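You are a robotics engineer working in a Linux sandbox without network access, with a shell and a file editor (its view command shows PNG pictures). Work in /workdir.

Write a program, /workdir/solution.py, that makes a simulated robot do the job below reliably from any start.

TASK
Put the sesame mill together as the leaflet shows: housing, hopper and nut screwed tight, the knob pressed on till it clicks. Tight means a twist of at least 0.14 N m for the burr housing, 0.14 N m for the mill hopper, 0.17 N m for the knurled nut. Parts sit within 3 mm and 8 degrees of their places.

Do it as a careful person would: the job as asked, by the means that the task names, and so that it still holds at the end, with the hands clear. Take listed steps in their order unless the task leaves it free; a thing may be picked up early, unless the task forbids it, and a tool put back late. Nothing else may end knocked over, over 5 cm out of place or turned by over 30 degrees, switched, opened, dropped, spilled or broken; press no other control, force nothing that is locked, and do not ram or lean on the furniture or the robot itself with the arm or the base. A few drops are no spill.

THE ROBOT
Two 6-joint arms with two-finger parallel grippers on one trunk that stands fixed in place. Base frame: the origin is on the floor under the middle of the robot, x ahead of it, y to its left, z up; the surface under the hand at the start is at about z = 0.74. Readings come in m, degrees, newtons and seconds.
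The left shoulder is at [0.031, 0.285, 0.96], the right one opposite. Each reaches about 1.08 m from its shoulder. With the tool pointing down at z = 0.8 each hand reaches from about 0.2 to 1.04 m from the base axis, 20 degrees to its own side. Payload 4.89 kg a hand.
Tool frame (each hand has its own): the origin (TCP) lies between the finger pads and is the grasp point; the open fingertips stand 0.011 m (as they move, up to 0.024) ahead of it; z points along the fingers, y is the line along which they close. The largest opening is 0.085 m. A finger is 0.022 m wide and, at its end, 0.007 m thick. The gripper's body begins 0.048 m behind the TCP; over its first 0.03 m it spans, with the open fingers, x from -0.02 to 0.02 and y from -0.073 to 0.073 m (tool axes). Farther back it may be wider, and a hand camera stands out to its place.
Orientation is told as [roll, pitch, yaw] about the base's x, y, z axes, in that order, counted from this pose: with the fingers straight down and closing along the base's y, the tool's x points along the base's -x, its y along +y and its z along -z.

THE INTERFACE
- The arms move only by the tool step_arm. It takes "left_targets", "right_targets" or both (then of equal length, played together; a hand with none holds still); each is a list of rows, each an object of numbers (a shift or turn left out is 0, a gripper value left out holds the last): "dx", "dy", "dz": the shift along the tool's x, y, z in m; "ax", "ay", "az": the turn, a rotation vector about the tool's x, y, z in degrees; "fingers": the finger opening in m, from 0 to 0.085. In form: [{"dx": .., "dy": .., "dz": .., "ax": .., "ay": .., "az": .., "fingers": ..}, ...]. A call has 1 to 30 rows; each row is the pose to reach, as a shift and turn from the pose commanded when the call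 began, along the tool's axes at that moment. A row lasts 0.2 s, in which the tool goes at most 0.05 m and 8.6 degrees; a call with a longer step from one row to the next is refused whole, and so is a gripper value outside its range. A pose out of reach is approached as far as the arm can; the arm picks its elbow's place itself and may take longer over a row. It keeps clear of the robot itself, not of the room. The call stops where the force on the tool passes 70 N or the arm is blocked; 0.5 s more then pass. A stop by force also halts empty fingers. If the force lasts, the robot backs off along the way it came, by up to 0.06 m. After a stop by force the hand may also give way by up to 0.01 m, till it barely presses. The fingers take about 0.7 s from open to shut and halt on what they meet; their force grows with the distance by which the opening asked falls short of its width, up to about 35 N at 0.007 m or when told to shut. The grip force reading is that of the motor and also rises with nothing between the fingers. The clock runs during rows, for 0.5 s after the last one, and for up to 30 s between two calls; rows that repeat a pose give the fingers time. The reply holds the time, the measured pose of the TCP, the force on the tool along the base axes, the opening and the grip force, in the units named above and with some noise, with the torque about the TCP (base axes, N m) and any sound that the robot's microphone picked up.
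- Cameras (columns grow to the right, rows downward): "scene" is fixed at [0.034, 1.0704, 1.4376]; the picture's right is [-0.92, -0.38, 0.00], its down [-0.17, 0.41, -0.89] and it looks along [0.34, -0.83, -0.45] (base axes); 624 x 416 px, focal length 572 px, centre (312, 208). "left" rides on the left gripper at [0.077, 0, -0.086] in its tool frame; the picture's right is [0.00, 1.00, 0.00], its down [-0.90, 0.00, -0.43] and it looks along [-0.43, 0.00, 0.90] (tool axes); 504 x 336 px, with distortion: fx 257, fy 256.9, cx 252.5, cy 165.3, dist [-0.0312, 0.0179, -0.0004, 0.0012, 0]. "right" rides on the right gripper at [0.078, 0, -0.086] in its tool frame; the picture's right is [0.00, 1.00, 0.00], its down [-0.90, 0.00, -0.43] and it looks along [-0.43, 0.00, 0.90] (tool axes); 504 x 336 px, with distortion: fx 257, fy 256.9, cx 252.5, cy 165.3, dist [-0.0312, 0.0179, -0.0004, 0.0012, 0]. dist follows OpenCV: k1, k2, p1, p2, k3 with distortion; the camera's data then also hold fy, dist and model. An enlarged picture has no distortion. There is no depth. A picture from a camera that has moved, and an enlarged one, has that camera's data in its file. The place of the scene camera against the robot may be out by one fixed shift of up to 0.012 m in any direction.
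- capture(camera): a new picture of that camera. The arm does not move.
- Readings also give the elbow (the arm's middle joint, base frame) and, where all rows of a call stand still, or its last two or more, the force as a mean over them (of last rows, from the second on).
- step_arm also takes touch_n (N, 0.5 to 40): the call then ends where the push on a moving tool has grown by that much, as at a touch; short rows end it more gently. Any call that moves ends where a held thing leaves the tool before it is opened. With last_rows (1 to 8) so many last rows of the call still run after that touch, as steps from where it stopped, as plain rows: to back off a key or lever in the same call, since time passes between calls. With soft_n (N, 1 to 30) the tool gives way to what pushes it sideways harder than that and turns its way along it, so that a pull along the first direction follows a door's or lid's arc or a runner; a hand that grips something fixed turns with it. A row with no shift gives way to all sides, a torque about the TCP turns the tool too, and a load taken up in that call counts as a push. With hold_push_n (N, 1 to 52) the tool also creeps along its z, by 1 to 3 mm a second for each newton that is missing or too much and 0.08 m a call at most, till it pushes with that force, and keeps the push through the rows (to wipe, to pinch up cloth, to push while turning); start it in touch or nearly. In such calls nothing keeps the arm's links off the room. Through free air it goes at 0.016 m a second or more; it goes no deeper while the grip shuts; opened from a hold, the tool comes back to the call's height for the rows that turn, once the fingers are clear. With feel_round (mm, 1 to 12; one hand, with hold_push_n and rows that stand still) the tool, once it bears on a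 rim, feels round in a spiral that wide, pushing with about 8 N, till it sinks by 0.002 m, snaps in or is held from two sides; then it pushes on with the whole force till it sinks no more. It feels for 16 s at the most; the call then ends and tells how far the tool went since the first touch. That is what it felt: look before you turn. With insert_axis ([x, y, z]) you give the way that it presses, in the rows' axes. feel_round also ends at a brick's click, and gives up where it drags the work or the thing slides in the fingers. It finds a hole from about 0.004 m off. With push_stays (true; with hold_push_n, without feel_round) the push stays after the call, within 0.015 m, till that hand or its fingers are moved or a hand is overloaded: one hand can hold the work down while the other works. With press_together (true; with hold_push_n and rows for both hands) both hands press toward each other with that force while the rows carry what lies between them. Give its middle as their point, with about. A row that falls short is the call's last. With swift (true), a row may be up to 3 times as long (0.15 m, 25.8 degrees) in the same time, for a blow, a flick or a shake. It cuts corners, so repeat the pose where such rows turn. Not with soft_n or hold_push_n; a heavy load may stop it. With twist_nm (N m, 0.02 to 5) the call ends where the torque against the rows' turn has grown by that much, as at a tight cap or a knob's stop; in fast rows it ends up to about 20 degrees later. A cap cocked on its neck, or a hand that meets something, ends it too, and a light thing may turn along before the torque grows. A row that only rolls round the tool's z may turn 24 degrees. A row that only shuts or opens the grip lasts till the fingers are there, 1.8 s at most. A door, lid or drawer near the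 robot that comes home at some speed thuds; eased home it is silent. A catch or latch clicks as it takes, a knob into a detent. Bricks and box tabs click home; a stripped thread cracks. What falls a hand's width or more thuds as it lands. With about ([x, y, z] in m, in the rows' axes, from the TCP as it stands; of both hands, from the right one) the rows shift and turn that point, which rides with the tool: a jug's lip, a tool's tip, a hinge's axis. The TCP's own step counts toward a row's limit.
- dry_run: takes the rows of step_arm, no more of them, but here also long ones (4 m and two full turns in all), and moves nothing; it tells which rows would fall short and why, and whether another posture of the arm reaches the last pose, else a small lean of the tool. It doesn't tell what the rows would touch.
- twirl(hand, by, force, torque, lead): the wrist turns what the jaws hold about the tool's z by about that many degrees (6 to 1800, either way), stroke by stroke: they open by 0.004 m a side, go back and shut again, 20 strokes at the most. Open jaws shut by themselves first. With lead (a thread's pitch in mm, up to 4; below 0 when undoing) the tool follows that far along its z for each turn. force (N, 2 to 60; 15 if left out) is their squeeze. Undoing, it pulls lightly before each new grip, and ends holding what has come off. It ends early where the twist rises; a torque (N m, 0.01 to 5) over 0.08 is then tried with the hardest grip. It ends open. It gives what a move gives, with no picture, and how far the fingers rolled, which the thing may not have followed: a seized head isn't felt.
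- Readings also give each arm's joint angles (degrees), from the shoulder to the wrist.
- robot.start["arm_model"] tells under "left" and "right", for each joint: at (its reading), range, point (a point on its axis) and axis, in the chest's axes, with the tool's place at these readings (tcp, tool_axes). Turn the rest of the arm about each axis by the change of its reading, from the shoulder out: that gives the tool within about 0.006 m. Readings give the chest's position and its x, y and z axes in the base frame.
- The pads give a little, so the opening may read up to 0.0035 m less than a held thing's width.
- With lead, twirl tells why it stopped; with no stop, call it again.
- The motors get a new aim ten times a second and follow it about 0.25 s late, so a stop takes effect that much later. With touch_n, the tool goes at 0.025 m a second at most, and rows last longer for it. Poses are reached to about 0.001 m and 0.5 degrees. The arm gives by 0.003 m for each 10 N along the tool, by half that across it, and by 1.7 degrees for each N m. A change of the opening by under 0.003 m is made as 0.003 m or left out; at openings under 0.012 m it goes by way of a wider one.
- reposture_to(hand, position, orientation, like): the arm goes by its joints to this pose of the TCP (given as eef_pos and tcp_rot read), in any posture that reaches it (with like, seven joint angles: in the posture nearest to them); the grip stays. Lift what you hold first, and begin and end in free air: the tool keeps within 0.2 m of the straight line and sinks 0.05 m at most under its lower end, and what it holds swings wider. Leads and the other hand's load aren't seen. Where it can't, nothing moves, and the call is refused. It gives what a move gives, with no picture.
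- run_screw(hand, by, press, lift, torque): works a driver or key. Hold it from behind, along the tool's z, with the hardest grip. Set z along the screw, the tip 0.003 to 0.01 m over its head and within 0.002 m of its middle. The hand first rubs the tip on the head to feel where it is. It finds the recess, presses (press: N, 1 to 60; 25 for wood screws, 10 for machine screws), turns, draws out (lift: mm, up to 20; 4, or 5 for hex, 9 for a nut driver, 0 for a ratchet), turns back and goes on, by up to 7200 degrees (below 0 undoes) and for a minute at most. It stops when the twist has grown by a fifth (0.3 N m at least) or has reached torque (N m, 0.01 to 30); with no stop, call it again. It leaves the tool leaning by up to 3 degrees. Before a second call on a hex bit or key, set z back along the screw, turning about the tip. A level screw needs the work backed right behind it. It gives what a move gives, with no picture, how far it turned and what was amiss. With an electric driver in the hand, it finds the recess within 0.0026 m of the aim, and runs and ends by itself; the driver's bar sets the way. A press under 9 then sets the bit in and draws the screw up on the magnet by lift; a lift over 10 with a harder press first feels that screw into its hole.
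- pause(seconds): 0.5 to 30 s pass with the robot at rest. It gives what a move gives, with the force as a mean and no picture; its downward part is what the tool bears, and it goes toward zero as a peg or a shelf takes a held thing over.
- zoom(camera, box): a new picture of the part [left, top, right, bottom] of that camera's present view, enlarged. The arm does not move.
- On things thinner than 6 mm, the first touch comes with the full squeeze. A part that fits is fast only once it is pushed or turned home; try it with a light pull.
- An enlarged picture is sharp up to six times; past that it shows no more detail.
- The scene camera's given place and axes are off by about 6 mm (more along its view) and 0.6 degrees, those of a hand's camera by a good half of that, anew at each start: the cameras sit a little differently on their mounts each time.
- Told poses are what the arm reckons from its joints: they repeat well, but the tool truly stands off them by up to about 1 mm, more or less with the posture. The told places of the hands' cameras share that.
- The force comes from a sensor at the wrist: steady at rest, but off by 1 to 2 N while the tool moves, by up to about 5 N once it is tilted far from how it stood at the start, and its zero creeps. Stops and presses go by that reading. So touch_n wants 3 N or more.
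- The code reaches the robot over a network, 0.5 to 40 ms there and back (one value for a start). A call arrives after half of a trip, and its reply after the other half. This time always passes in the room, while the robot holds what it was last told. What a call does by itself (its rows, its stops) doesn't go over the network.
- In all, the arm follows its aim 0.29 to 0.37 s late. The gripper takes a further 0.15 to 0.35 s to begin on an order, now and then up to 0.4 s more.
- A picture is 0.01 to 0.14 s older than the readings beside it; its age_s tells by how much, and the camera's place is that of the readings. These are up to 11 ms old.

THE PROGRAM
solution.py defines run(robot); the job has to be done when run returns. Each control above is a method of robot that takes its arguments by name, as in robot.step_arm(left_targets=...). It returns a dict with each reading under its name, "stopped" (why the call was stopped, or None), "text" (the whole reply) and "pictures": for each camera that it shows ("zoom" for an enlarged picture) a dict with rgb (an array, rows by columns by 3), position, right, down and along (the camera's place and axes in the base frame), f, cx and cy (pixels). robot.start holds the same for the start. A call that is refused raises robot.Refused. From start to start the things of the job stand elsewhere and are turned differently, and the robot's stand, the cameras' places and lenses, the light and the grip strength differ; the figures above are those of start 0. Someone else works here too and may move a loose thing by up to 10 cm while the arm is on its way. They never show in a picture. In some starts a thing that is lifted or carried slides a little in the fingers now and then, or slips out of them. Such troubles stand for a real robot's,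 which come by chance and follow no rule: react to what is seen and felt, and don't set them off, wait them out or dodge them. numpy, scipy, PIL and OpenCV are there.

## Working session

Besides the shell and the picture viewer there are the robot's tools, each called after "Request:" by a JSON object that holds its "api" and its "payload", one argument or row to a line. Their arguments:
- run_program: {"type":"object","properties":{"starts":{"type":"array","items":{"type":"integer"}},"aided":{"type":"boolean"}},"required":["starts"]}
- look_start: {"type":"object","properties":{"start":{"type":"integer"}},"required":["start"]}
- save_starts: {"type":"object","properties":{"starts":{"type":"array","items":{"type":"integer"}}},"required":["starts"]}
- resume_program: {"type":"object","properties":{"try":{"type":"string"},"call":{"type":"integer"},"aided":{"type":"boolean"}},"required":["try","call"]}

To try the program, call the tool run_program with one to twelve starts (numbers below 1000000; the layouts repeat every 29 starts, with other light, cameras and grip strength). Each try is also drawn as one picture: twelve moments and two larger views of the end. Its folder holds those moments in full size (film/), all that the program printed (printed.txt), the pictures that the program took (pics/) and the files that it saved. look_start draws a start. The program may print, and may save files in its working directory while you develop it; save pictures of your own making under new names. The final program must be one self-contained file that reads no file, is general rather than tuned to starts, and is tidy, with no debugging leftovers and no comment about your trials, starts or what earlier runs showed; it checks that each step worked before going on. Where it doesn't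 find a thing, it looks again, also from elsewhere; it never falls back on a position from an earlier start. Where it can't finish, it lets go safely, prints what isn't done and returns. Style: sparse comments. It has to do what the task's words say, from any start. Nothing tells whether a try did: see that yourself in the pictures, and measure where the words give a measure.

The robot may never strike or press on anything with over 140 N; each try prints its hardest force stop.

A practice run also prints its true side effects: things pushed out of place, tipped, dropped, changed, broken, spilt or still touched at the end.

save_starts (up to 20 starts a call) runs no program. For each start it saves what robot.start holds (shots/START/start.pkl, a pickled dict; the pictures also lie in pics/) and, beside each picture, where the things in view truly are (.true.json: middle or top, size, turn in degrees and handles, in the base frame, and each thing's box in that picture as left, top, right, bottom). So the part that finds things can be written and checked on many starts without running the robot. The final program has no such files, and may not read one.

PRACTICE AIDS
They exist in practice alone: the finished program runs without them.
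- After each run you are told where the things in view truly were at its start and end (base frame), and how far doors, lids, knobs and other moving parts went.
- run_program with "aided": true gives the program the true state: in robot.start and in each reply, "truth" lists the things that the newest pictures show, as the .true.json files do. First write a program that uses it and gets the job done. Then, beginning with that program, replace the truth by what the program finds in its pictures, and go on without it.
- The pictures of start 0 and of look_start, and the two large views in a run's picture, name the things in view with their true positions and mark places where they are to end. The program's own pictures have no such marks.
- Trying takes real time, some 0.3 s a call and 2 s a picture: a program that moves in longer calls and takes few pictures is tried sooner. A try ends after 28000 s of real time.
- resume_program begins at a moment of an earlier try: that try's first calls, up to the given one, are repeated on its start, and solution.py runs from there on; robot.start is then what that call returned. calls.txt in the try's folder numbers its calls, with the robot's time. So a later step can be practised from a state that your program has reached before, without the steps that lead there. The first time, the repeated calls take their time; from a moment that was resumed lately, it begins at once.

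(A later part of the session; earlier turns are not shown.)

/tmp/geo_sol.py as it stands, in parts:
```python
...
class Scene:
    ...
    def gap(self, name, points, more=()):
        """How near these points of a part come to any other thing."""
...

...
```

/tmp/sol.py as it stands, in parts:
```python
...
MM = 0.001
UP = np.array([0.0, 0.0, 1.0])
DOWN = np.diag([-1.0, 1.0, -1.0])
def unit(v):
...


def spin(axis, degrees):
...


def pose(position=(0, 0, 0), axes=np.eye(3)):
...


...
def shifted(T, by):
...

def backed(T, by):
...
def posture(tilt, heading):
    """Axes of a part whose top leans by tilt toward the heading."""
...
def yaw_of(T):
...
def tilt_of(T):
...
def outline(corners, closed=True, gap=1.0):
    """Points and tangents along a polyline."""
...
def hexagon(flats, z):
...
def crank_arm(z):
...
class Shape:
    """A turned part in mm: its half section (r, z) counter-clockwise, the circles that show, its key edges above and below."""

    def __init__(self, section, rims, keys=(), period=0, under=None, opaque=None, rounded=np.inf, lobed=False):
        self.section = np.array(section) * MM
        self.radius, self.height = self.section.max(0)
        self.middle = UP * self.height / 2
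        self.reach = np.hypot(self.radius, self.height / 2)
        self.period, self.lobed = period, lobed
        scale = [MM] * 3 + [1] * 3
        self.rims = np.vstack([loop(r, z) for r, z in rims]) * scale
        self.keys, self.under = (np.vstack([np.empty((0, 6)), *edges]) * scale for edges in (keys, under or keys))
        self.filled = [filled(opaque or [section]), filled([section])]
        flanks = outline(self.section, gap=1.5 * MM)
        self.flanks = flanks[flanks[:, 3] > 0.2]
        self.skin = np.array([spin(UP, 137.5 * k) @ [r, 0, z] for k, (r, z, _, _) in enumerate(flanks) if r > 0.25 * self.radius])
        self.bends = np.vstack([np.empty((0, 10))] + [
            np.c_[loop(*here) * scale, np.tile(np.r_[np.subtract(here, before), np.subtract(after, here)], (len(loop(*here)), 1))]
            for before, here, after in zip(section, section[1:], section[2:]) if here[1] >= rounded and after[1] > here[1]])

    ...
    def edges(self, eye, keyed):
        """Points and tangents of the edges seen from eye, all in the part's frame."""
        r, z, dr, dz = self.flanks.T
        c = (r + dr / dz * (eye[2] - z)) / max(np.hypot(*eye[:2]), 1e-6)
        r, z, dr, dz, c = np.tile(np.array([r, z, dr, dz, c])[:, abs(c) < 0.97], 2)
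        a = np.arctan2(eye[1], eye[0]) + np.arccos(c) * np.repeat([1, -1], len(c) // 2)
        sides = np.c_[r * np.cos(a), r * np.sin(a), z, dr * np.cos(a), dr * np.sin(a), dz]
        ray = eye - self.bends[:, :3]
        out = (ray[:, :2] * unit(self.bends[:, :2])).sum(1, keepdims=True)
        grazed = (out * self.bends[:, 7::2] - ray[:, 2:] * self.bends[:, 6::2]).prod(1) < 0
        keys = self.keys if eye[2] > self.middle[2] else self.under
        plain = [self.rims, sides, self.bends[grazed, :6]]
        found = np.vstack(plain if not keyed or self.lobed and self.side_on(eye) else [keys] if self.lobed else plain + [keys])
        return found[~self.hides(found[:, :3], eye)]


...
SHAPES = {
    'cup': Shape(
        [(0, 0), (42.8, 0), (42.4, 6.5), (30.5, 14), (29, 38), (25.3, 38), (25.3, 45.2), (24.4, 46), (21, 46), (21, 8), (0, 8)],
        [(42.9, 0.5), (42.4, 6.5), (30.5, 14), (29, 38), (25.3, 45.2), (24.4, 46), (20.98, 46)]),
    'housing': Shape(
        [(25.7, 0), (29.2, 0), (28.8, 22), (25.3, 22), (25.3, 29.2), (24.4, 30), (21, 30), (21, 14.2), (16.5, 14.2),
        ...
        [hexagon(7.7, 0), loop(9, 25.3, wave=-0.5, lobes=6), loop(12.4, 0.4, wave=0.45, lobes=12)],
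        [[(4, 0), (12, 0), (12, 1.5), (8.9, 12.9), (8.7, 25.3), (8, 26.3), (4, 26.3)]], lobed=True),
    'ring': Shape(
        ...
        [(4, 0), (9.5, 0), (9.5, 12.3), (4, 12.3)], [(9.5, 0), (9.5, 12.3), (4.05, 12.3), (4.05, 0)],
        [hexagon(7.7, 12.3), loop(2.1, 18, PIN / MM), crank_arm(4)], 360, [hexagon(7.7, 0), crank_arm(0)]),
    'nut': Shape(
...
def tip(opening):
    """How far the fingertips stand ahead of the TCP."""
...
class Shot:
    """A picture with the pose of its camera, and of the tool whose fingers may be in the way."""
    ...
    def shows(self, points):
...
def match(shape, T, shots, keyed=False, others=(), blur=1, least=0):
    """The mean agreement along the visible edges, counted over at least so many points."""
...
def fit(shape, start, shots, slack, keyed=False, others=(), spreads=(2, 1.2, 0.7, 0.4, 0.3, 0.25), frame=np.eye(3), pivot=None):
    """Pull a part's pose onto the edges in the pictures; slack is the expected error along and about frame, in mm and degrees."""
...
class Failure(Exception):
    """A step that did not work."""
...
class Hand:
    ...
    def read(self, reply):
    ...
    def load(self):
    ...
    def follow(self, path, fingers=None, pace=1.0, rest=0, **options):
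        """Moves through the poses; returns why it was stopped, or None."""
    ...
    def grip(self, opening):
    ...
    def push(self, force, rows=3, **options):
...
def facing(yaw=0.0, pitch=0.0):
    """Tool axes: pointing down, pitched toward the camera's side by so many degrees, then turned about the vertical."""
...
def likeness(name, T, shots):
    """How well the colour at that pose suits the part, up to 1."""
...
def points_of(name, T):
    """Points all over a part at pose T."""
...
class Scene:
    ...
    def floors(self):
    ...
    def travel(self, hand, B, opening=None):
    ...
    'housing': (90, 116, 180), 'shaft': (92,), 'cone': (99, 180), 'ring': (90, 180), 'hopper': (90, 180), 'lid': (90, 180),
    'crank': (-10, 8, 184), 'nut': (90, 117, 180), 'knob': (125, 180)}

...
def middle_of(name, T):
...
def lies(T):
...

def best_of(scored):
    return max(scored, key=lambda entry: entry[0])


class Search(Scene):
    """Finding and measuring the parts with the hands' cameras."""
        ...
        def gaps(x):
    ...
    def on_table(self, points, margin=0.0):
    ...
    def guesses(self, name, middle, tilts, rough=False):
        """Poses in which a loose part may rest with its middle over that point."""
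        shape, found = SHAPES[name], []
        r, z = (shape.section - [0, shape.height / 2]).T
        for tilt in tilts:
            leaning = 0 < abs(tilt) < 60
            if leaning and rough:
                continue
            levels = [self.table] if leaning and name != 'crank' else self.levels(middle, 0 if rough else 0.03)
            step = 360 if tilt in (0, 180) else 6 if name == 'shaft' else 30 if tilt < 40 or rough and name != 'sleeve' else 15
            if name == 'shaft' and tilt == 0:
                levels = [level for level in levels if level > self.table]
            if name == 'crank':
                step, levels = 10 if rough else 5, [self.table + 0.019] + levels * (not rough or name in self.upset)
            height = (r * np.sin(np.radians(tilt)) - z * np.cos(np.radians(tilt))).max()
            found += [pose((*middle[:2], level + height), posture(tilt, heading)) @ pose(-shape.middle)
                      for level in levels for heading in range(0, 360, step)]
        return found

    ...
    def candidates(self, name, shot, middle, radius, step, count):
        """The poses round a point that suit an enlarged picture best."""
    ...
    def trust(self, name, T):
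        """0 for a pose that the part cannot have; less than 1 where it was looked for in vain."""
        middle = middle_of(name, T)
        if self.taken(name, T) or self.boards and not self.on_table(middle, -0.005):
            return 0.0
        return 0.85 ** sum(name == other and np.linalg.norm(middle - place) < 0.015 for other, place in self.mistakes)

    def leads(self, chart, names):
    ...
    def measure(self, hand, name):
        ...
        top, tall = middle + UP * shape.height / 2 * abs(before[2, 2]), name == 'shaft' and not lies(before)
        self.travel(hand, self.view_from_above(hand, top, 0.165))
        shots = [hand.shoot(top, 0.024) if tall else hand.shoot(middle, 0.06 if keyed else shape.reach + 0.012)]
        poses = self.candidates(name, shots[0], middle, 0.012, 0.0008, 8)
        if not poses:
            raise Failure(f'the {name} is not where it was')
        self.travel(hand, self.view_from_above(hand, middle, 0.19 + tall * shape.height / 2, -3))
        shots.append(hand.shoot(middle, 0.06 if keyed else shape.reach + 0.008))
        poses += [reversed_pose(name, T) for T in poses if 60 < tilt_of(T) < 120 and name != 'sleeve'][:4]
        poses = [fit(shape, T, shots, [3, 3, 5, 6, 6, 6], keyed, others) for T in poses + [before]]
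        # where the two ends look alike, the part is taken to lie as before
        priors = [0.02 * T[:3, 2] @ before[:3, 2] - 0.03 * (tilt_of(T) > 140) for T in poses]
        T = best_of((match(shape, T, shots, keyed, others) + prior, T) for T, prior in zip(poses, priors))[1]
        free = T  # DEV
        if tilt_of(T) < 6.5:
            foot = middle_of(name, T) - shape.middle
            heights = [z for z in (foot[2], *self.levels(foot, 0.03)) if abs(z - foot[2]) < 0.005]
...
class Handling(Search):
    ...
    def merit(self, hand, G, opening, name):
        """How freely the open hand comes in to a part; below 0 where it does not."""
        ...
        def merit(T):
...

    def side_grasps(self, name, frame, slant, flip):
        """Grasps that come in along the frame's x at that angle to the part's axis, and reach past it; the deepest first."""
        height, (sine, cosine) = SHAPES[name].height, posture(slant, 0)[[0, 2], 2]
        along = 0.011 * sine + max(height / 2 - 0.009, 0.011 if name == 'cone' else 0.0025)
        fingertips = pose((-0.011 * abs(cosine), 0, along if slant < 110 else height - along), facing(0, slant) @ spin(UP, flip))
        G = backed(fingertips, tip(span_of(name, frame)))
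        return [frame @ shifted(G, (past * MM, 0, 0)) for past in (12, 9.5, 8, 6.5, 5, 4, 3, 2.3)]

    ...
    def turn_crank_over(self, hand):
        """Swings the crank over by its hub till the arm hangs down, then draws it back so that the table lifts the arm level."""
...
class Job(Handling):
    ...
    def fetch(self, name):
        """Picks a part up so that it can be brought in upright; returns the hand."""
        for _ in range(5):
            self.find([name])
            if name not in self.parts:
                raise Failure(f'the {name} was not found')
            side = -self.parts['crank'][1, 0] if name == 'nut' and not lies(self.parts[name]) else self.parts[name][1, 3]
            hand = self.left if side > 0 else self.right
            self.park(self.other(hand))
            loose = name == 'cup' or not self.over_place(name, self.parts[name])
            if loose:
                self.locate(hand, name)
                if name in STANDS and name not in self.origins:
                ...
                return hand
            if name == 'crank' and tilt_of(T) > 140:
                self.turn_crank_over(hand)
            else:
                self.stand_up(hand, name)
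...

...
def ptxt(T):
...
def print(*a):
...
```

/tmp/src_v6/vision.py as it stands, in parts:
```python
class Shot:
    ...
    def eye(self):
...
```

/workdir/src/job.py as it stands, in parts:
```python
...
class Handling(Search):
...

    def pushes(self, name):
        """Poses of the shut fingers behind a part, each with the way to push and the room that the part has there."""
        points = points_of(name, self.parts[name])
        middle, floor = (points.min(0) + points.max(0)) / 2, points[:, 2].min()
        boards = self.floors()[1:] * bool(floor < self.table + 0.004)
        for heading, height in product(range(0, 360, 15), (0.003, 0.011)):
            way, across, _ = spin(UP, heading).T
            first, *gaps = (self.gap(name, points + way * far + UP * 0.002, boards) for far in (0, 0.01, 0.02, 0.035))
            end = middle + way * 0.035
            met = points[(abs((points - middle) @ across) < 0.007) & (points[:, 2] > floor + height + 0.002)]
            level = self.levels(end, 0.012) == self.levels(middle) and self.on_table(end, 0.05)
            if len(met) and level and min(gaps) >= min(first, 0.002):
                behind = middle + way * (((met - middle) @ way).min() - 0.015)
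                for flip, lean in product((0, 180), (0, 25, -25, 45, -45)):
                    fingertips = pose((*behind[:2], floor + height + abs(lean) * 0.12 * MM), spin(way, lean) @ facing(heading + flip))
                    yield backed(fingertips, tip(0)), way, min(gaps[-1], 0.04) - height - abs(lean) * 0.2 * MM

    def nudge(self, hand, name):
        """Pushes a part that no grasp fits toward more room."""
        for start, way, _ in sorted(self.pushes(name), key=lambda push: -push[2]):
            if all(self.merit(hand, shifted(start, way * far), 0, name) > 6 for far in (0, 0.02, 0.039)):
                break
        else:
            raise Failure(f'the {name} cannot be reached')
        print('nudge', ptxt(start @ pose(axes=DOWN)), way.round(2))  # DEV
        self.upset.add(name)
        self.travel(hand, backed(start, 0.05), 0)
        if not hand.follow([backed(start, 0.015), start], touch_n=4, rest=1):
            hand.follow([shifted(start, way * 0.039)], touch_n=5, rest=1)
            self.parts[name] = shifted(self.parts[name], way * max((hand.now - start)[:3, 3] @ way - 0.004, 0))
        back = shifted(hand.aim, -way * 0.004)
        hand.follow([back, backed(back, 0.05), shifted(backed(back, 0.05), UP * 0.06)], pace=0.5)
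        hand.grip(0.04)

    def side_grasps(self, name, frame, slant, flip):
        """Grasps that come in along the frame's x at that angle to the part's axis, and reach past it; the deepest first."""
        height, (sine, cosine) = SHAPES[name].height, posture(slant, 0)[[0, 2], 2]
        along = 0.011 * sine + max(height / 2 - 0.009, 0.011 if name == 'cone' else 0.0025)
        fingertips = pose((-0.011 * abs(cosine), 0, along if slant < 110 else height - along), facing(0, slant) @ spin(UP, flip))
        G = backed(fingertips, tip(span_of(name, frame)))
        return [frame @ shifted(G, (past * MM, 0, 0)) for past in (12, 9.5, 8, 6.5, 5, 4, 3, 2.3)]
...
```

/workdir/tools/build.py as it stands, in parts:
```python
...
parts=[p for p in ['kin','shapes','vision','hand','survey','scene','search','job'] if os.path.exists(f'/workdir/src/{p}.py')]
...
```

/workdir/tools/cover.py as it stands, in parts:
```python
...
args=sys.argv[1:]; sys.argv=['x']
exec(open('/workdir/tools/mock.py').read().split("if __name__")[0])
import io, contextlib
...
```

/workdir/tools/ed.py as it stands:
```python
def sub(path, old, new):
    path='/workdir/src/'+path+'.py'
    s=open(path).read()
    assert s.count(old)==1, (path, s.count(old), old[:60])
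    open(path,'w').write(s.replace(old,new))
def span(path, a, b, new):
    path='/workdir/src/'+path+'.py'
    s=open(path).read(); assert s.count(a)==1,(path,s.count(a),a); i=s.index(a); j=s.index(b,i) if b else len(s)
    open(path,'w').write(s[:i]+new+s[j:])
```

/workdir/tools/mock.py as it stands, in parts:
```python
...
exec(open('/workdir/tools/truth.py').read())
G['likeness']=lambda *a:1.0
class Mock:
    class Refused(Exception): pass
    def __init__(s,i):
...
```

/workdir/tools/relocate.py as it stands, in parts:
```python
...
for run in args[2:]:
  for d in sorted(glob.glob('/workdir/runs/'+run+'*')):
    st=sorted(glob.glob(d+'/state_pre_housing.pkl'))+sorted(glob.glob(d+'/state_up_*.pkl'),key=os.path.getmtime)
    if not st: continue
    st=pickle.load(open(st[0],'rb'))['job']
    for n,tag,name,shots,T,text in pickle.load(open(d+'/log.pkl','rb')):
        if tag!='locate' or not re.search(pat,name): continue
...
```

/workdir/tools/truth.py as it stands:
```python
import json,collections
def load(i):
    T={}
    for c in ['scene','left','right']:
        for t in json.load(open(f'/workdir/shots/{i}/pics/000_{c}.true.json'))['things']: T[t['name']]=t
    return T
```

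```bash
cd /workdir; cp -r src /tmp/src_v7; python - <<'E'
exec(open('/workdir/tools/ed.py').read())
sub('shapes', "under=None, opaque=None, rounded=np.inf, lobed=False):", "under=(), beside=(), opaque=None, rounded=np.inf, lobed=False):")
sub('shapes', """        self.keys, self.under = (np.vstack([np.empty((0, 6)), *edges]) * scale for edges in (keys, under or keys))
""", """        self.keys, self.under, self.beside = (np.vstack([np.empty((0, 6)), *e]) * scale for e in (keys, under or keys, beside))
""")
sub('shapes', """        keys = self.keys if eye[2] > self.middle[2] else self.under
""", """        keys = self.keys if eye[2] > self.middle[2] else self.under
        if len(self.beside) and abs(unit(eye - self.middle)[2]) < 0.4:
            keys = self.beside * np.tile([1, np.sign(eye[1]), 1], 2)
""")
sub('shapes', "360, [hexagon(7.7, 0), crank_arm(0)]),", """360, [hexagon(7.7, 0), crank_arm(0)],
        [outline([(9, 5.9, 0), (73, 5.9, 0), (73, 5.9, 4), (9, 5.9, 4)], False, 2.5),
         outline([(63.7, 0, 6), (63.7, 0, 16), (66.3, 0, 18), (68.9, 0, 16), (68.9, 0, 6)], False, 0.4)]),""")
sub('shapes', "[[(4, 0), (12, 0), (12, 1.5), (8.9, 12.9), (8.7, 25.3), (8, 26.3), (4, 26.3)]], lobed=True)", "opaque=[[(4, 0), (12, 0), (12, 1.5), (8.9, 12.9), (8.7, 25.3), (8, 26.3), (4, 26.3)]], lobed=True)")
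sub('shapes', "the circles that show, its key edges above and below.", "the circles that show, its key edges from three sides.")
sub('search', "'crank': (-10, 8, 184)", "'crank': (-10, 8, 90, 184)")
sub('search', "[self.table + 0.019] + levels * (not rough", "[self.table + 0.019] * (tilt != 90) + levels * (not rough")
sub('search', """            found += [pose((*middle[:2], level + height), posture(tilt, heading)) @ pose(-shape.middle)
                      for level in levels for heading in range(0, 360, step)]""", """            rolls = (-87, 87) if name == 'crank' and tilt == 90 else (0,)
            found += [pose((*middle[:2], level + height), posture(tilt, heading) @ spin(UP, roll)) @ pose(-shape.middle)
                      for level, heading, roll in product(levels, range(0, 360, step), rolls)]""")
sub('search', "and name != 'sleeve'][:4]", "and name not in ('sleeve', 'crank')][:4]")
E
python tools/build.py --out /tmp/sol.py; cat src/vision.py | sed -n '/^def match/,/^def find_key/p'; grep -n "def likeness" -A22 src/*.py; timeout 280 python tools/relocate.py crank 1 047_start28 040_ 2>&1 | cut -c1-200
```

```text
def match(shape, T, shots, keyed=False, others=(), blur=1, least=0):
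    """The mean agreement along the visible edges, counted over at least so many points."""
    values = np.concatenate([s.agreement(*s.edges(shape, T, keyed, others)[1:], blur) for s in shots])
    return values.sum() / max(len(values) + 10, least)


def fit(shape, start, shots, slack, keyed=False, others=(), spreads=(2, 1.2, 0.7, 0.4, 0.3, 0.25), frame=np.eye(3), pivot=None):
    """Pull a part's pose onto the edges in the pictures; slack is the expected error along and about frame, in mm and degrees."""
    weight = np.diag(1 / (np.array(slack) * np.repeat([MM, np.pi / 180], 3)) ** 2)
    pivot = shape.middle if pivot is None else pivot
    T, moved = start, np.zeros(6)
    for spread in spreads:
        centre = apply(T, pivot)
        rows, gaps, trust = [], [], []
        for shot in shots:
            points, pixels, normals = shot.edges(shape, T, keyed, others)
            scale = shot.scale(centre)
            offsets, clear = shot.edge_offsets(pixels, normals, max(spread * MM * scale, 1.2))
            push = np.stack([((shot.project(points + 1e-4 * axis) - pixels) * normals).sum(1) for axis in frame.T], 1) * 1e4
            rows.append(np.c_[push, np.cross((points - centre) @ frame, push)] / scale)
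            gaps.append(offsets / scale)
            trust.append(clear)
        rows, gaps, trust = np.vstack(rows), np.concatenate(gaps), np.concatenate(trust)
        step, noise = np.zeros(6), spread * MM
        for _ in range(4):
            w = trust / (1 + ((gaps - rows @ step) / (0.6 * noise)) ** 2) / noise ** 2
            step = np.linalg.solve(rows.T * w @ rows + weight, rows.T * w @ gaps - weight @ moved)
        moved += step
        R = spin(frame @ step[3:], 180 / np.pi) @ T[:3, :3]
        T = pose(centre + frame @ step[:3] - R @ pivot, R)
    return T


def slide(shape, T, shots, radius, step=0.8 * MM, keyed=False, others=()):
    """Try a pose at all level shifts within radius; returns the best match and the pose there."""
    ticks = np.arange(-int(radius / step), int(radius / step) + 1) * step
    shifts = np.stack(np.meshgrid(ticks, ticks, [0]), -1).reshape(-1, 1, 3)
    values, count = np.zeros(len(shifts)), 10
    for shot in shots:
        points, _, normals = shot.edges(shape, T, keyed, others)
        every = len(points) // 100 + 1
        blur = max(round(0.6 * step * shot.scale(T[:3, 3])), 1)
        values += shot.agreement(shot.project(points[::every] + shifts), normals[::every], blur).sum(1)
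        count += len(points[::every])
    return values.max() / count, shifted(T, shifts[values.argmax(), 0])


def find_key(shape, T, shots, others=()):
src/survey.py:87:def likeness(name, T, shots):
src/survey.py-88-    """How well the colour at that pose suits the part, up to 1."""
src/survey.py-89-    shape, seen = SHAPES[name], [np.empty((0, 3))]
src/survey.py-90-    for shot in shots:
src/survey.py-91-        points = apply(T, shape.skin[~shape.hides(shape.skin, apply(inv(T), shot.eye))])
src/survey.py-92-        seen.append(tone(sample(shot.smooth(1), shot.project(points[shot.shows(points)]))) - shot.grey)
src/survey.py-93-    seen = np.vstack(seen)
src/survey.py-94-    return np.exp(-(((np.median(seen, 0) - TONES[name]) / [1.0, 0.25, 0.5]) ** 2).sum()) if len(seen) else 0.0
047_start28 104 crank was 607.2 -194.6 759.3 tilt 0.0 yaw -98.8 0.77 0.72 now 607.1 -194.6 759.3 tilt 0.0 yaw -98.8 0.77 0.72 ok 4.5s
047_start28 120 crank was 686.9 -239.6 741.0 tilt 0.0 yaw -38.5 0.85 0.77 now 686.9 -239.6 741.0 tilt 0.0 yaw -38.5 0.85 0.77 ok 4.6s
047_start28 136 crank was 529.2 -109.3 740.9 tilt 0.0 yaw -7.7 0.84 0.79 now 529.2 -109.3 741.0 tilt 0.0 yaw -7.7 0.84 0.79 ok 6.8s
047_start28 169 crank was 523.6 -111.7 741.3 tilt 0.0 yaw -3.9 0.84 0.79 now 523.6 -111.7 741.4 tilt 0.0 yaw -3.9 0.83 0.79 ok 6.9s
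047_start28 184 crank was 550.4 -96.3 740.7 tilt 0.0 yaw 0.4 0.80 0.77 now 550.4 -96.3 740.7 tilt 0.0 yaw 0.4 0.80 0.77 ok 6.8s
047_start28 201 crank was 550.6 -96.3 740.7 tilt 0.0 yaw 0.5 0.82 0.77 now 550.6 -96.3 740.7 tilt 0.0 yaw 0.5 0.82 0.77 ok 6.5s
047_start28 217 crank was 550.8 -96.0 740.5 tilt 0.0 yaw 30.5 0.79 0.75 now 550.8 -96.0 740.5 tilt 0.0 yaw 30.5 0.79 0.75 ok 6.9s
047_start28 234 crank was 580.0 -96.5 740.5 tilt 0.0 yaw 118.7 0.80 0.75 now 580.0 -96.5 740.5 tilt 0.0 yaw 118.7 0.80 0.75 ok 4.4s
047_start28 401 crank was 492.0 -208.4 760.7 tilt 176.0 yaw -178.5 0.38 0.38 now 493.9 -217.3 758.8 tilt 90.3 yaw -177.2 0.61 0.71 ok 4.5s
047_start28 412 crank was 492.7 -207.4 758.5 tilt 176.1 yaw -178.0 0.37 0.37 now 485.1 -216.9 760.5 tilt 93.0 yaw -172.2 0.51 0.50 ok 4.6s
040_start1 755 crank was 615.0 -264.5 758.8 tilt 0.0 yaw -97.8 0.77 0.78 now 615.0 -264.5 758.8 tilt 0.0 yaw -97.8 0.77 0.78 ok 4.5s
040_start1 768 crank was 615.1 -269.4 759.3 tilt 0.0 yaw -94.7 0.79 0.76 now 615.1 -269.5 759.3 tilt 0.0 yaw -94.7 0.80 0.76 ok 4.9s
040_start3 364 crank was 672.3 -288.6 759.2 tilt 0.0 yaw -88.3 0.79 0.75 now 672.3 -288.6 759.2 tilt 0.0 yaw -88.3 0.79 0.75 ok 5.1s
040_start3 377 crank was 672.6 -293.5 759.7 tilt 0.0 yaw -88.2 0.81 0.78 now 672.6 -293.5 759.7 tilt 0.0 yaw -88.2 0.81 0.78 ok 5.0s
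```

```bash
cd /workdir; cat > tools/reglance.py <<'E'
import sys, pickle, glob, re, time, os
args=sys.argv[1:]; sys.argv=['x']
os.environ.setdefault('SOL','/tmp/sol.py')
src=open('/workdir/tools/mock.py').read().split("class Mock")[0].replace("G['likeness']=lambda *a:1.0","")
exec(src)
def mk(d):
    s=Shot.__new__(Shot); s.__dict__.update(d); s.cache={}; return s
name=args[0]
for run in args[1:]:
  for d in sorted(glob.glob('/workdir/runs/'+run+'*')):
    st=sorted(glob.glob(d+'/state_pre_housing.pkl'))+sorted(glob.glob(d+'/state_up_*.pkl'),key=os.path.getmtime)
    st=pickle.load(open(st[0],'rb'))['job']
    for n,tag,nm,shots,T,text in pickle.load(open(d+'/log.pkl','rb')):
        if tag=='survey': wide=[mk(s) for s in shots]
        if tag!='glance' or not re.match(name+r' [\d.]+ @',text): continue
        job=Search.__new__(Search); job.__dict__.update(st); job.parts={}; job.upset={name}
        point=np.array(eval(text.split('@')[1])); S=[mk(s) for s in shots]; shape=SHAPES[name]; keyed=name=='crank'
        poses=[fit(shape,P,S,[3,3,5,6,6,6],keyed) for P in job.candidates(name,S[0],point,0.018,0.0015,3)]
        if not poses: continue
        m,P=best_of((match(shape,P,S,keyed),P) for P in poses)
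        W=sorted([w for w in wide if w.shows(point[None])[0]],key=lambda w:np.linalg.norm(w.eye-point))[:2]
        print(d[14:],n,text.split('@')[0],'now %.2f like %.2f'%(m,likeness(name,P,W)**.5),ptxt(P),flush=True)
E
(timeout 250 python tools/reglance.py crank 047_start28 > /tmp/c1.txt 2>&1 & timeout 250 python tools/reglance.py crank 042_ > /tmp/c2.txt 2>&1; wait); cat /tmp/c1.txt /tmp/c2.txt
```

```text
Traceback (most recent call last):
  File "/workdir/tools/reglance.py", line 22, in <module>
    print(d[14:],n,text.split('@')[0],'now %.2f like %.2f'%(m,likeness(name,P,W)**.5),ptxt(P),flush=True)
                                                              ~~~~~~~~^^^^^^^^^^
  File "solution.py", line 688, in likeness
AttributeError: 'Shot' object has no attribute 'grey'
Traceback (most recent call last):
  File "/workdir/tools/reglance.py", line 22, in <module>
    print(d[14:],n,text.split('@')[0],'now %.2f like %.2f'%(m,likeness(name,P,W)**.5),ptxt(P),flush=True)
                                                              ~~~~~~~~^^^^^^^^^^
  File "solution.py", line 688, in likeness
AttributeError: 'Shot' object has no attribute 'grey'
```

```bash
cd /workdir; cat src/survey.py; sed -i "s/        if tag=='survey': wide=\[mk(s) for s in shots\]/        if tag=='survey': wide=[mk(s) for s in shots]; chart=Chart(wide,st['table'])/; s/        W=sorted.*/        W=chart.nearest(point)/" tools/reglance.py
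(timeout 250 python tools/reglance.py crank 047_start28 > /tmp/c1.txt 2>&1 & timeout 250 python tools/reglance.py crank 042_ > /tmp/c2.txt 2>&1; wait); cat /tmp/c1.txt /tmp/c2.txt
```

```text
CELL = 0.0025
CELLS = np.stack(np.meshgrid(np.arange(0.12, 1.12, CELL), np.arange(-0.72, 0.72, CELL), [0], indexing='ij'), -1)[:, :, 0]
# log lightness, red and blue of each part against the table's grey
TONES = {
    'cup': (-0.2, -0.18, -0.06), 'housing': (0, 0.02, -0.04), 'shaft': (0, 0.08, -0.15), 'cone': (0.27, 0.02, -0.05),
    'ring': (0.25, 0.02, -0.05), 'sleeve': (-0.4, 0.07, -0.05), 'hopper': (0, 0.06, -0.13), 'lid': (0, 0.24, -0.26),
    'crank': (0.1, 0.05, -0.1), 'nut': (0, 0.15, -0.85), 'knob': (-0.1, 0.3, -0.33)}


def tone(rgb):
    logs = np.log(rgb + 5)
    return np.stack([logs[..., 1], logs[..., 0] - logs[..., 1], logs[..., 2] - logs[..., 1]], -1)


class Chart:
    """The table from above, pieced together from wide shots."""

    def __init__(self, shots, table):
        self.shots, self.cells = shots, CELLS + UP * (table + 0.008)
        weights, tones, corners = [], [], []
        for shot in shots:
            seen = np.uint8(shot.shows(self.cells[::4, ::4].reshape(-1, 3))).reshape(self.cells[::4, ::4].shape[:2])
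            seen = cv2.resize(cv2.erode(seen, np.ones((3, 3), np.uint8)), self.cells.shape[1::-1]) > 0
            distance = np.linalg.norm(self.cells - shot.eye, axis=-1)
            seen &= distance < 0.7
            pixels = shot.project(self.cells)
            seen_tones = tone(sample(shot.smooth(1), pixels))
            plain = seen_tones[seen]
            greyness = plain @ [-0.5, -2, 2]
            shot.grey = np.median(plain[greyness >= np.percentile(greyness, 70)], 0)
            grain, spread = shot.grain(1), 0.009 * shot.f / (shot.eye[2] - table)
            corner = cv2.GaussianBlur(np.linalg.norm(grain, axis=2), (0, 0), spread)
            corner -= np.linalg.norm(cv2.GaussianBlur(grain, (0, 0), spread), axis=2)
            weights.append(seen / distance ** 4)
            tones.append(seen_tones - shot.grey)
            corners.append(np.log(sample(corner, pixels) + 0.02))
        weights = np.array(weights) / (np.sum(weights, 0) + 1e-9)
        self.tones = np.float32((np.array(tones) * weights[..., None]).sum(0))
        self.corners = np.float32(np.exp((np.array(corners) * weights).sum(0)) * (weights.sum(0) > 0.5))

    def stamp(self, image, patches, yaws, allowed):
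        """The level pose at which patches (x, y, half sizes, weight) sum up most of the image."""
        ticks = np.arange(-0.27, 0.271, CELL)
        around = np.stack(np.meshgrid(ticks, ticks, [0], indexing='ij'), -1)[:, :, 0]
        found = []
        for yaw in yaws:
            local = (around @ spin(UP, yaw))[..., :2]
            kernel = sum(weight * np.clip((half - abs(local - at)) / CELL + 0.5, 0, 1).prod(-1) for at, half, weight in patches)
            response = np.where(allowed, cv2.filter2D(image, -1, np.float32(kernel), borderType=cv2.BORDER_CONSTANT), -np.inf)
            found.append((response.max(), pose(CELLS.reshape(-1, 3)[response.argmax()], spin(UP, yaw))))
        return max(found, key=lambda f: f[0])[1]

    def board(self, side):
        wood = np.clip(self.tones[..., 1] - self.tones[..., 2], 0.05, 0.25)
        inner, edge, outer = (np.array(BOARD[:2]) + by for by in (-0.02, 0, 0.018))
        patches = [((0, 0), inner, -1), ((0, 0), edge, 2), ((0, 0), outer, -1)]
        return self.stamp(wood, patches, np.arange(-45, 45, 1.5), side * CELLS[..., 1] > 0.1)

    def leaflet(self, cup):
        """The middle of the leaflet's lower edge."""
        blue = self.tones[..., 0] + self.tones[..., 2]
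        step = np.clip(np.roll(blue, -3, 0) - np.roll(blue, 3, 0), 0.05, 0.3) - 0.05
        patches = [((0, 0), (0.005, 0.21), 2), ((0, 0), (0.005, 0.26), -1)]
        ahead = CELLS - cup
        behind_cup = (abs(ahead[..., 0] - 0.19) < 0.13) & (abs(ahead[..., 1]) < 0.25)
        return self.stamp(step, patches, np.arange(-24, 25, 1.5), behind_cup)

    def front_edge(self, x, y):
        """The x of the table's front edge, which runs along y between the robot's trunk and boards whose middle is there."""
        change = np.linalg.norm(np.roll(self.tones, 2, 0) - np.roll(self.tones, -2, 0), axis=2)
        lines, ticks = np.percentile(change[:, abs(CELLS[0, :, 1] - y) < 0.5], 35, axis=1), CELLS[:, 0, 0]
        return ticks[np.argmax(lines * (ticks > max(x - 0.26, 0.185)) * (ticks < x - 0.14))]

    def spots(self, allowed, most):
        """Places with edges in all directions, the clearest first."""
        smooth = cv2.GaussianBlur(self.corners, (0, 0), 0.005 / CELL)
        peaks = (smooth >= cv2.dilate(smooth, np.ones((9, 9), np.uint8))) & (smooth > 0.12) & allowed
        return self.cells[peaks][np.argsort(-smooth[peaks])[:most]]

    def nearest(self, point, count=3):
        shots = [shot for shot in self.shots if shot.shows(point + np.outer([0, 0.03], UP)).all()]
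        return sorted(shots, key=lambda shot: np.linalg.norm(shot.eye - point))[:count]


def likeness(name, T, shots):
    """How well the colour at that pose suits the part, up to 1."""
    shape, seen = SHAPES[name], [np.empty((0, 3))]
    for shot in shots:
        points = apply(T, shape.skin[~shape.hides(shape.skin, apply(inv(T), shot.eye))])
        seen.append(tone(sample(shot.smooth(1), shot.project(points[shot.shows(points)]))) - shot.grey)
    seen = np.vstack(seen)
    return np.exp(-(((np.median(seen, 0) - TONES[name]) / [1.0, 0.25, 0.5]) ** 2).sum()) if len(seen) else 0.0
047_start28 164 crank 0.72  now 0.74 like 0.97 (525.4 -111.4 742.4 t0.2>-165 y-3.9)
047_start28 263 crank 0.34  now 0.73 like 0.99 (494.4 -216.3 761.3 t82.5>93 y-176.8)
047_start28 267 crank 0.21  now 0.38 like 0.87 (758.1 226.0 757.7 t84.4>-90 y-179.4)
047_start28 268 crank 0.26  now 0.40 like 0.99 (433.4 -218.8 757.9 t83.2>93 y3.7)
047_start28 272 crank 0.24  now 0.33 like 0.88 (391.8 481.8 748.4 t83.5>-3 y-92.7)
047_start28 274 crank 0.16  now 0.17 like 0.95 (906.2 641.4 740.7 t7.1>131 y175.4)
047_start28 276 crank 0.23  now 0.31 like 0.91 (329.3 624.4 752.4 t90.2>162 y71.5)
047_start28 279 crank 0.21  now 0.23 like 0.94 (362.2 -353.5 746.8 t173.4>56 y-8.0)
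047_start28 281 crank 0.06  now 0.06 like 0.98 (836.7 566.7 737.2 t12.9>-124 y84.2)
047_start28 285 crank 0.22  now 0.29 like 0.93 (389.4 -110.7 747.5 t85.4>-9 y-98.1)
047_start28 289 crank 0.17  now 0.27 like 0.95 (369.8 -237.1 746.0 t85.3>-6 y83.4)
047_start28 309 crank 0.33  now 0.60 like 0.91 (495.4 -217.2 760.3 t86.6>94 y-176.0)
047_start28 312 crank 0.30  now 0.34 like 0.93 (425.6 -222.1 760.5 t100.5>94 y3.9)
047_start28 316 crank 0.22  now 0.22 like 0.96 (397.9 -111.5 753.3 t173.7>-21 y-13.7)
047_start28 320 crank 0.24  now 0.32 like 0.92 (410.7 488.5 762.9 t78.7>87 y176.1)
047_start28 324 crank 0.22  now 0.23 like 0.96 (398.2 -114.2 755.8 t170.0>107 y-5.1)
047_start28 328 crank 0.21  now 0.28 like 0.97 (376.8 -361.1 743.5 t79.6>81 y169.9)
047_start28 332 crank 0.20  now 0.33 like 0.91 (665.2 -153.8 749.4 t87.8>175 y-95.4)
047_start28 336 crank 0.14  now 0.16 like 0.86 (484.5 475.5 763.8 t2.2>-179 y173.5)
047_start28 340 crank 0.17  now 0.34 like 0.91 (651.4 -248.5 744.3 t83.0>169 y78.9)
047_start28 344 crank 0.15  now 0.40 like 0.91 (914.8 647.4 746.0 t61.2>91 y178.3)
047_start28 364 crank 0.35  now 0.67 like 0.97 (495.2 -217.1 759.7 t91.1>92 y-178.1)
047_start28 366 crank 0.32  now 0.41 like 0.77 (327.4 -524.1 773.8 t165.2>82 y1.9)
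047_start28 370 crank 0.26  now 0.32 like 0.88 (391.3 476.7 747.3 t88.1>-3 y-92.6)
047_start28 374 crank 0.25  now 0.34 like 0.87 (752.7 225.5 761.4 t91.6>-85 y5.5)
047_start28 378 crank 0.27  now 0.41 like 0.94 (433.6 -216.1 752.7 t86.8>-88 y2.5)
047_start28 382 crank 0.19  now 0.36 like 0.99 (653.6 -142.5 757.3 t78.6>82 y170.6)
047_start28 386 crank 0.22  now 0.23 like 0.97 (394.1 -109.9 753.3 t6.8>-176 y-10.3)
047_start28 388 crank 0.20  now 0.18 like 0.92 (885.6 621.1 758.5 t9.2>169 y-10.3)
047_start28 392 crank 0.20  now 0.27 like 0.93 (353.4 -347.5 747.6 t88.1>-9 y81.3)
047_start28 396 crank 0.17  now 0.49 like 0.87 (595.3 221.0 755.5 t85.2>87 y-2.2)
042_start10 159 crank 0.68  now 0.80 like 0.98 (1104.6 -191.1 750.7 t90.0>99 y-171.3)
042_start11 156 crank 0.49  now 0.30 like 0.96 (385.1 -170.0 745.6 t82.7>-0 y-89.8)
042_start11 160 crank 0.70  now 0.34 like 0.86 (650.7 388.8 745.1 t96.8>-175 y-85.7)
042_start14 366 crank 0.50  now 0.44 like 0.96 (640.7 316.7 743.7 t79.4>80 y169.4)
042_start14 370 crank 0.78  now 0.78 like 0.99 (470.5 -221.0 749.4 t0.9>-118 y-162.0)
042_start14 472 crank 0.79  now 0.79 like 1.00 (470.7 -224.1 762.5 t174.5>-12 y-28.6)
```

```bash
cd /workdir; grep -n -B6 -A8 "^\[159\]" runs/042_start10/trace.txt | cut -c1-160; python - <<'E'
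import pickle, numpy as np
from PIL import Image
L=pickle.load(open('runs/042_start10/log.pkl','rb'))
sel=[e for e in L if e[0] in (159,) and e[1] in('glance','locate')]
ims=[]
for e in sel:
    for s in e[3]:
        k=[k for k in s if isinstance(s[k],np.ndarray) and s[k].ndim==3]
        ims.append(Image.fromarray(np.asarray(s[k[0]]).astype(np.uint8)).resize((504,336)))
M=Image.new('RGB',(504*2,336))
for i,im in enumerate(ims[:2]): M.paste(im,((i%2)*504,(i//2)*336))
M.save('/tmp/m.png')
E
```

```text
18-[116] held crank (619.9 -184.2 768.5 t0.3>58 y-143.0) kept match 0.71 (-1.0 -0.1 -26.2 t0.2>26 y0.4) -> (-0.8 -0.2 -26.6 t0.3>168 y0.8) kept 0.70
19-[125] locate crank (620.3 -184.1 749.1 t0.0>-95 y-144.2) match 0.76 0.66 free (620.4 -184.2 749.2 t0.7>153 y-144.2)
20-turn over 13.365117434418789 (631.7 -175.8 773.6 t58.0>36 y35.8) (594.3 -169.1 749.4 t0.0>-9 y-60.0) (586.1 -155.0 776.5 t52.0>120 y-60.0)
21-[128] gripped crank 0.0189 merit 14.6 (631.7 -176.0 773.6 t57.9>36 y35.9)
22-[137] locate crank (594.4 -170.2 761.9 t175.3>-43 y-60.9) match 0.71 0.68 free (594.5 -170.2 761.8 t175.3>-43 y-61.9)
23-[137] snapshot down_crankflip t=287
24:[159] glance crank (1100.3 -179.1 747.1 t90.1>-86 y-176.0) crank 0.68 @1.0870,-0.2000,0.7499
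25-Again: the right arm cannot look there 160
26-Again: the right arm cannot look there 160
27-[160] snapshot up_conelie t=352
28-[165] locate cone (595.8 339.8 749.5 t0.0>175 y11.5) match 0.65 0.67 free (596.4 339.9 749.7 t1.8>-170 y-0.0)
29-[172] gripped cone 0.0181 merit 18.0 (595.5 340.0 788.0 t0.1>-64 y-18.8)
30-topple 24.0 (662.8 339.6 829.3 t68.0>180 y0.0)
31-[177] snapshot down_conelie t=383
32-[201] glance cone (736.9 335.6 774.9 t178.7>20 y180.0) cone 0.66 @0.7375,0.3355,0.7625
```

View /tmp/m.png

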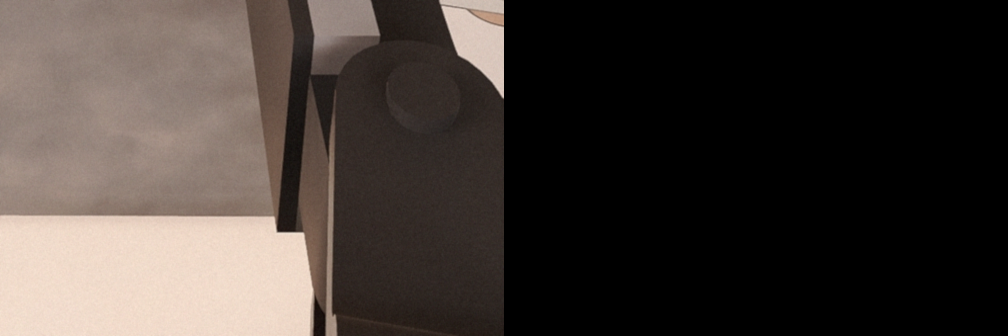

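```bash
cd /workdir; python - <<'E'
exec(open('/workdir/tools/ed.py').read())
sub('search', '''        """0 for a pose that the part cannot have; less than 1 where it was looked for in vain."""''', '''        """0 for a pose that the part cannot have; less than 1 for an unlikely one, and where it was looked for in vain."""''')
sub('search', """        return 0.85 ** sum(name == other and np.linalg.norm(middle - place) < 0.015 for other, place in self.mistakes)
""", """        misses = sum(name == other and np.linalg.norm(middle - place) < 0.015 for other, place in self.mistakes)
        return 0.85 ** (misses + 1.5 * on_edge(name, T))
""")
sub('search', '''def best_of(scored):''', '''def on_edge(name, T):
    return name == 'crank' and 40 < tilt_of(T) <= 140


def best_of(scored):''')
span('job', "    def pushes(self, name):", "    def side_grasps(", '''    def pushes(self, name):
        """Poses of the shut fingers behind a part, each with its stroke and with the room that the part then has."""
        T = self.parts[name]
        if on_edge(name, T):
            way = -unit(T[:3, 2] * [1, 1, 0])
            for turn in range(0, 360, 90):
                fingertips = pose(middle_of(name, T) + UP * 0.006 - way * 0.021, facing(yaw_of(T) + turn))
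                yield backed(fingertips, tip(0)), way * 0.024, np.inf
        points = points_of(name, T)
        middle, floor = (points.min(0) + points.max(0)) / 2, points[:, 2].min()
        boards = self.floors()[1:] * bool(floor < self.table + 0.004)
        for heading, height in product(range(0, 360, 15), (0.003, 0.011)):
            way, across, _ = spin(UP, heading).T
            first, *gaps = (self.gap(name, points + way * far + UP * 0.002, boards) for far in (0, 0.01, 0.02, 0.035))
            met = points[(abs((points - middle) @ across) < 0.007) & (points[:, 2] > floor + height + 0.002)]
            level = self.levels(middle + way * 0.035, 0.012) == self.levels(middle) and self.on_table(middle + way * 0.035, 0.05)
            if len(met) and level and min(gaps) >= min(first, 0.002):
                x, y, _ = middle + way * (((met - middle) @ way).min() - 0.015)
                for flip, lean in product((0, 180), (0, 25, -25, 45, -45)):
                    fingertips = pose((x, y, floor + height + abs(lean) * 0.12 * MM), spin(way, lean) @ facing(heading + flip))
                    yield backed(fingertips, tip(0)), way * 0.039, min(gaps[-1], 0.04) - height - abs(lean) * 0.2 * MM

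    def nudge(self, hand, name):
        """Pushes a part that no grasp fits toward more room, or a crank that stands on its edge over on to its underside."""
        for start, stroke, _ in sorted(self.pushes(name), key=lambda push: -push[2]):
            if all(self.merit(hand, shifted(start, stroke * share), 0, name) > 6 for share in (0, 0.5, 1)):
                break
        else:
            raise Failure(f'the {name} cannot be reached')
        print('nudge', ptxt(start @ pose(axes=DOWN)), stroke.round(3))  # DEV
        self.upset.add(name)
        self.travel(hand, backed(start, 0.05), 0)
        if not hand.follow([backed(start, 0.015), start], touch_n=4, rest=1):
            hand.follow([shifted(start, stroke)], touch_n=5, rest=1)
            self.parts[name] = shifted(self.parts[name], (hand.now - start)[:3, 3] * [0.85, 0.85, 0])
        back = shifted(hand.aim, -0.1 * stroke)
        hand.follow([back, backed(back, 0.05), shifted(backed(back, 0.05), UP * 0.06)], pace=0.5)
        hand.grip(0.04)

''')
sub('job', """            if name == 'crank' and tilt_of(T) > 140:
                self.turn_crank_over(hand)
""", """            if on_edge(name, T):
                self.nudge(hand, name)
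            elif name == 'crank' and lies(T):
                self.turn_crank_over(hand)
""")
E
python tools/build.py --out /tmp/sol.py; python tools/reglance.py sleeve 047_start26 2>&1 | grep -E " (165|262|169|193|274) "; python - <<'E'
import pickle, numpy as np
from PIL import Image
L=pickle.load(open('runs/047_start26/log.pkl','rb'))
sel=[e for e in L if e[0] in (165,262,497) and e[1] in('glance','locate')]
ims=[]
for e in sel:
    for s in e[3]:
        k=[k for k in s if isinstance(s[k],np.ndarray) and s[k].ndim==3]
        ims.append(Image.fromarray(np.asarray(s[k[0]]).astype(np.uint8)).resize((504,336)))
M=Image.new('RGB',(504*2,336*3))
for i,im in enumerate(ims[:6]): M.paste(im,((i%2)*504,(i//2)*336))
M.save('/tmp/m.png')
E
```

```text
047_start26 165 sleeve 0.29  now 0.30 like 0.96 (431.5 9.1 743.9 t88.4>0 y-0.3)
047_start26 169 sleeve 0.38  now 0.48 like 0.81 (442.5 -306.5 746.5 t89.2>90 y89.5)
047_start26 193 sleeve 0.38  now 0.48 like 0.79 (437.1 269.4 745.5 t83.4>89 y88.9)
047_start26 262 sleeve 0.49  now 0.50 like 0.97 (473.6 10.4 747.1 t88.4>-178 y-179.9)
047_start26 274 sleeve 0.40  now 0.48 like 0.83 (706.3 -306.5 748.5 t98.3>89 y-91.1)
```

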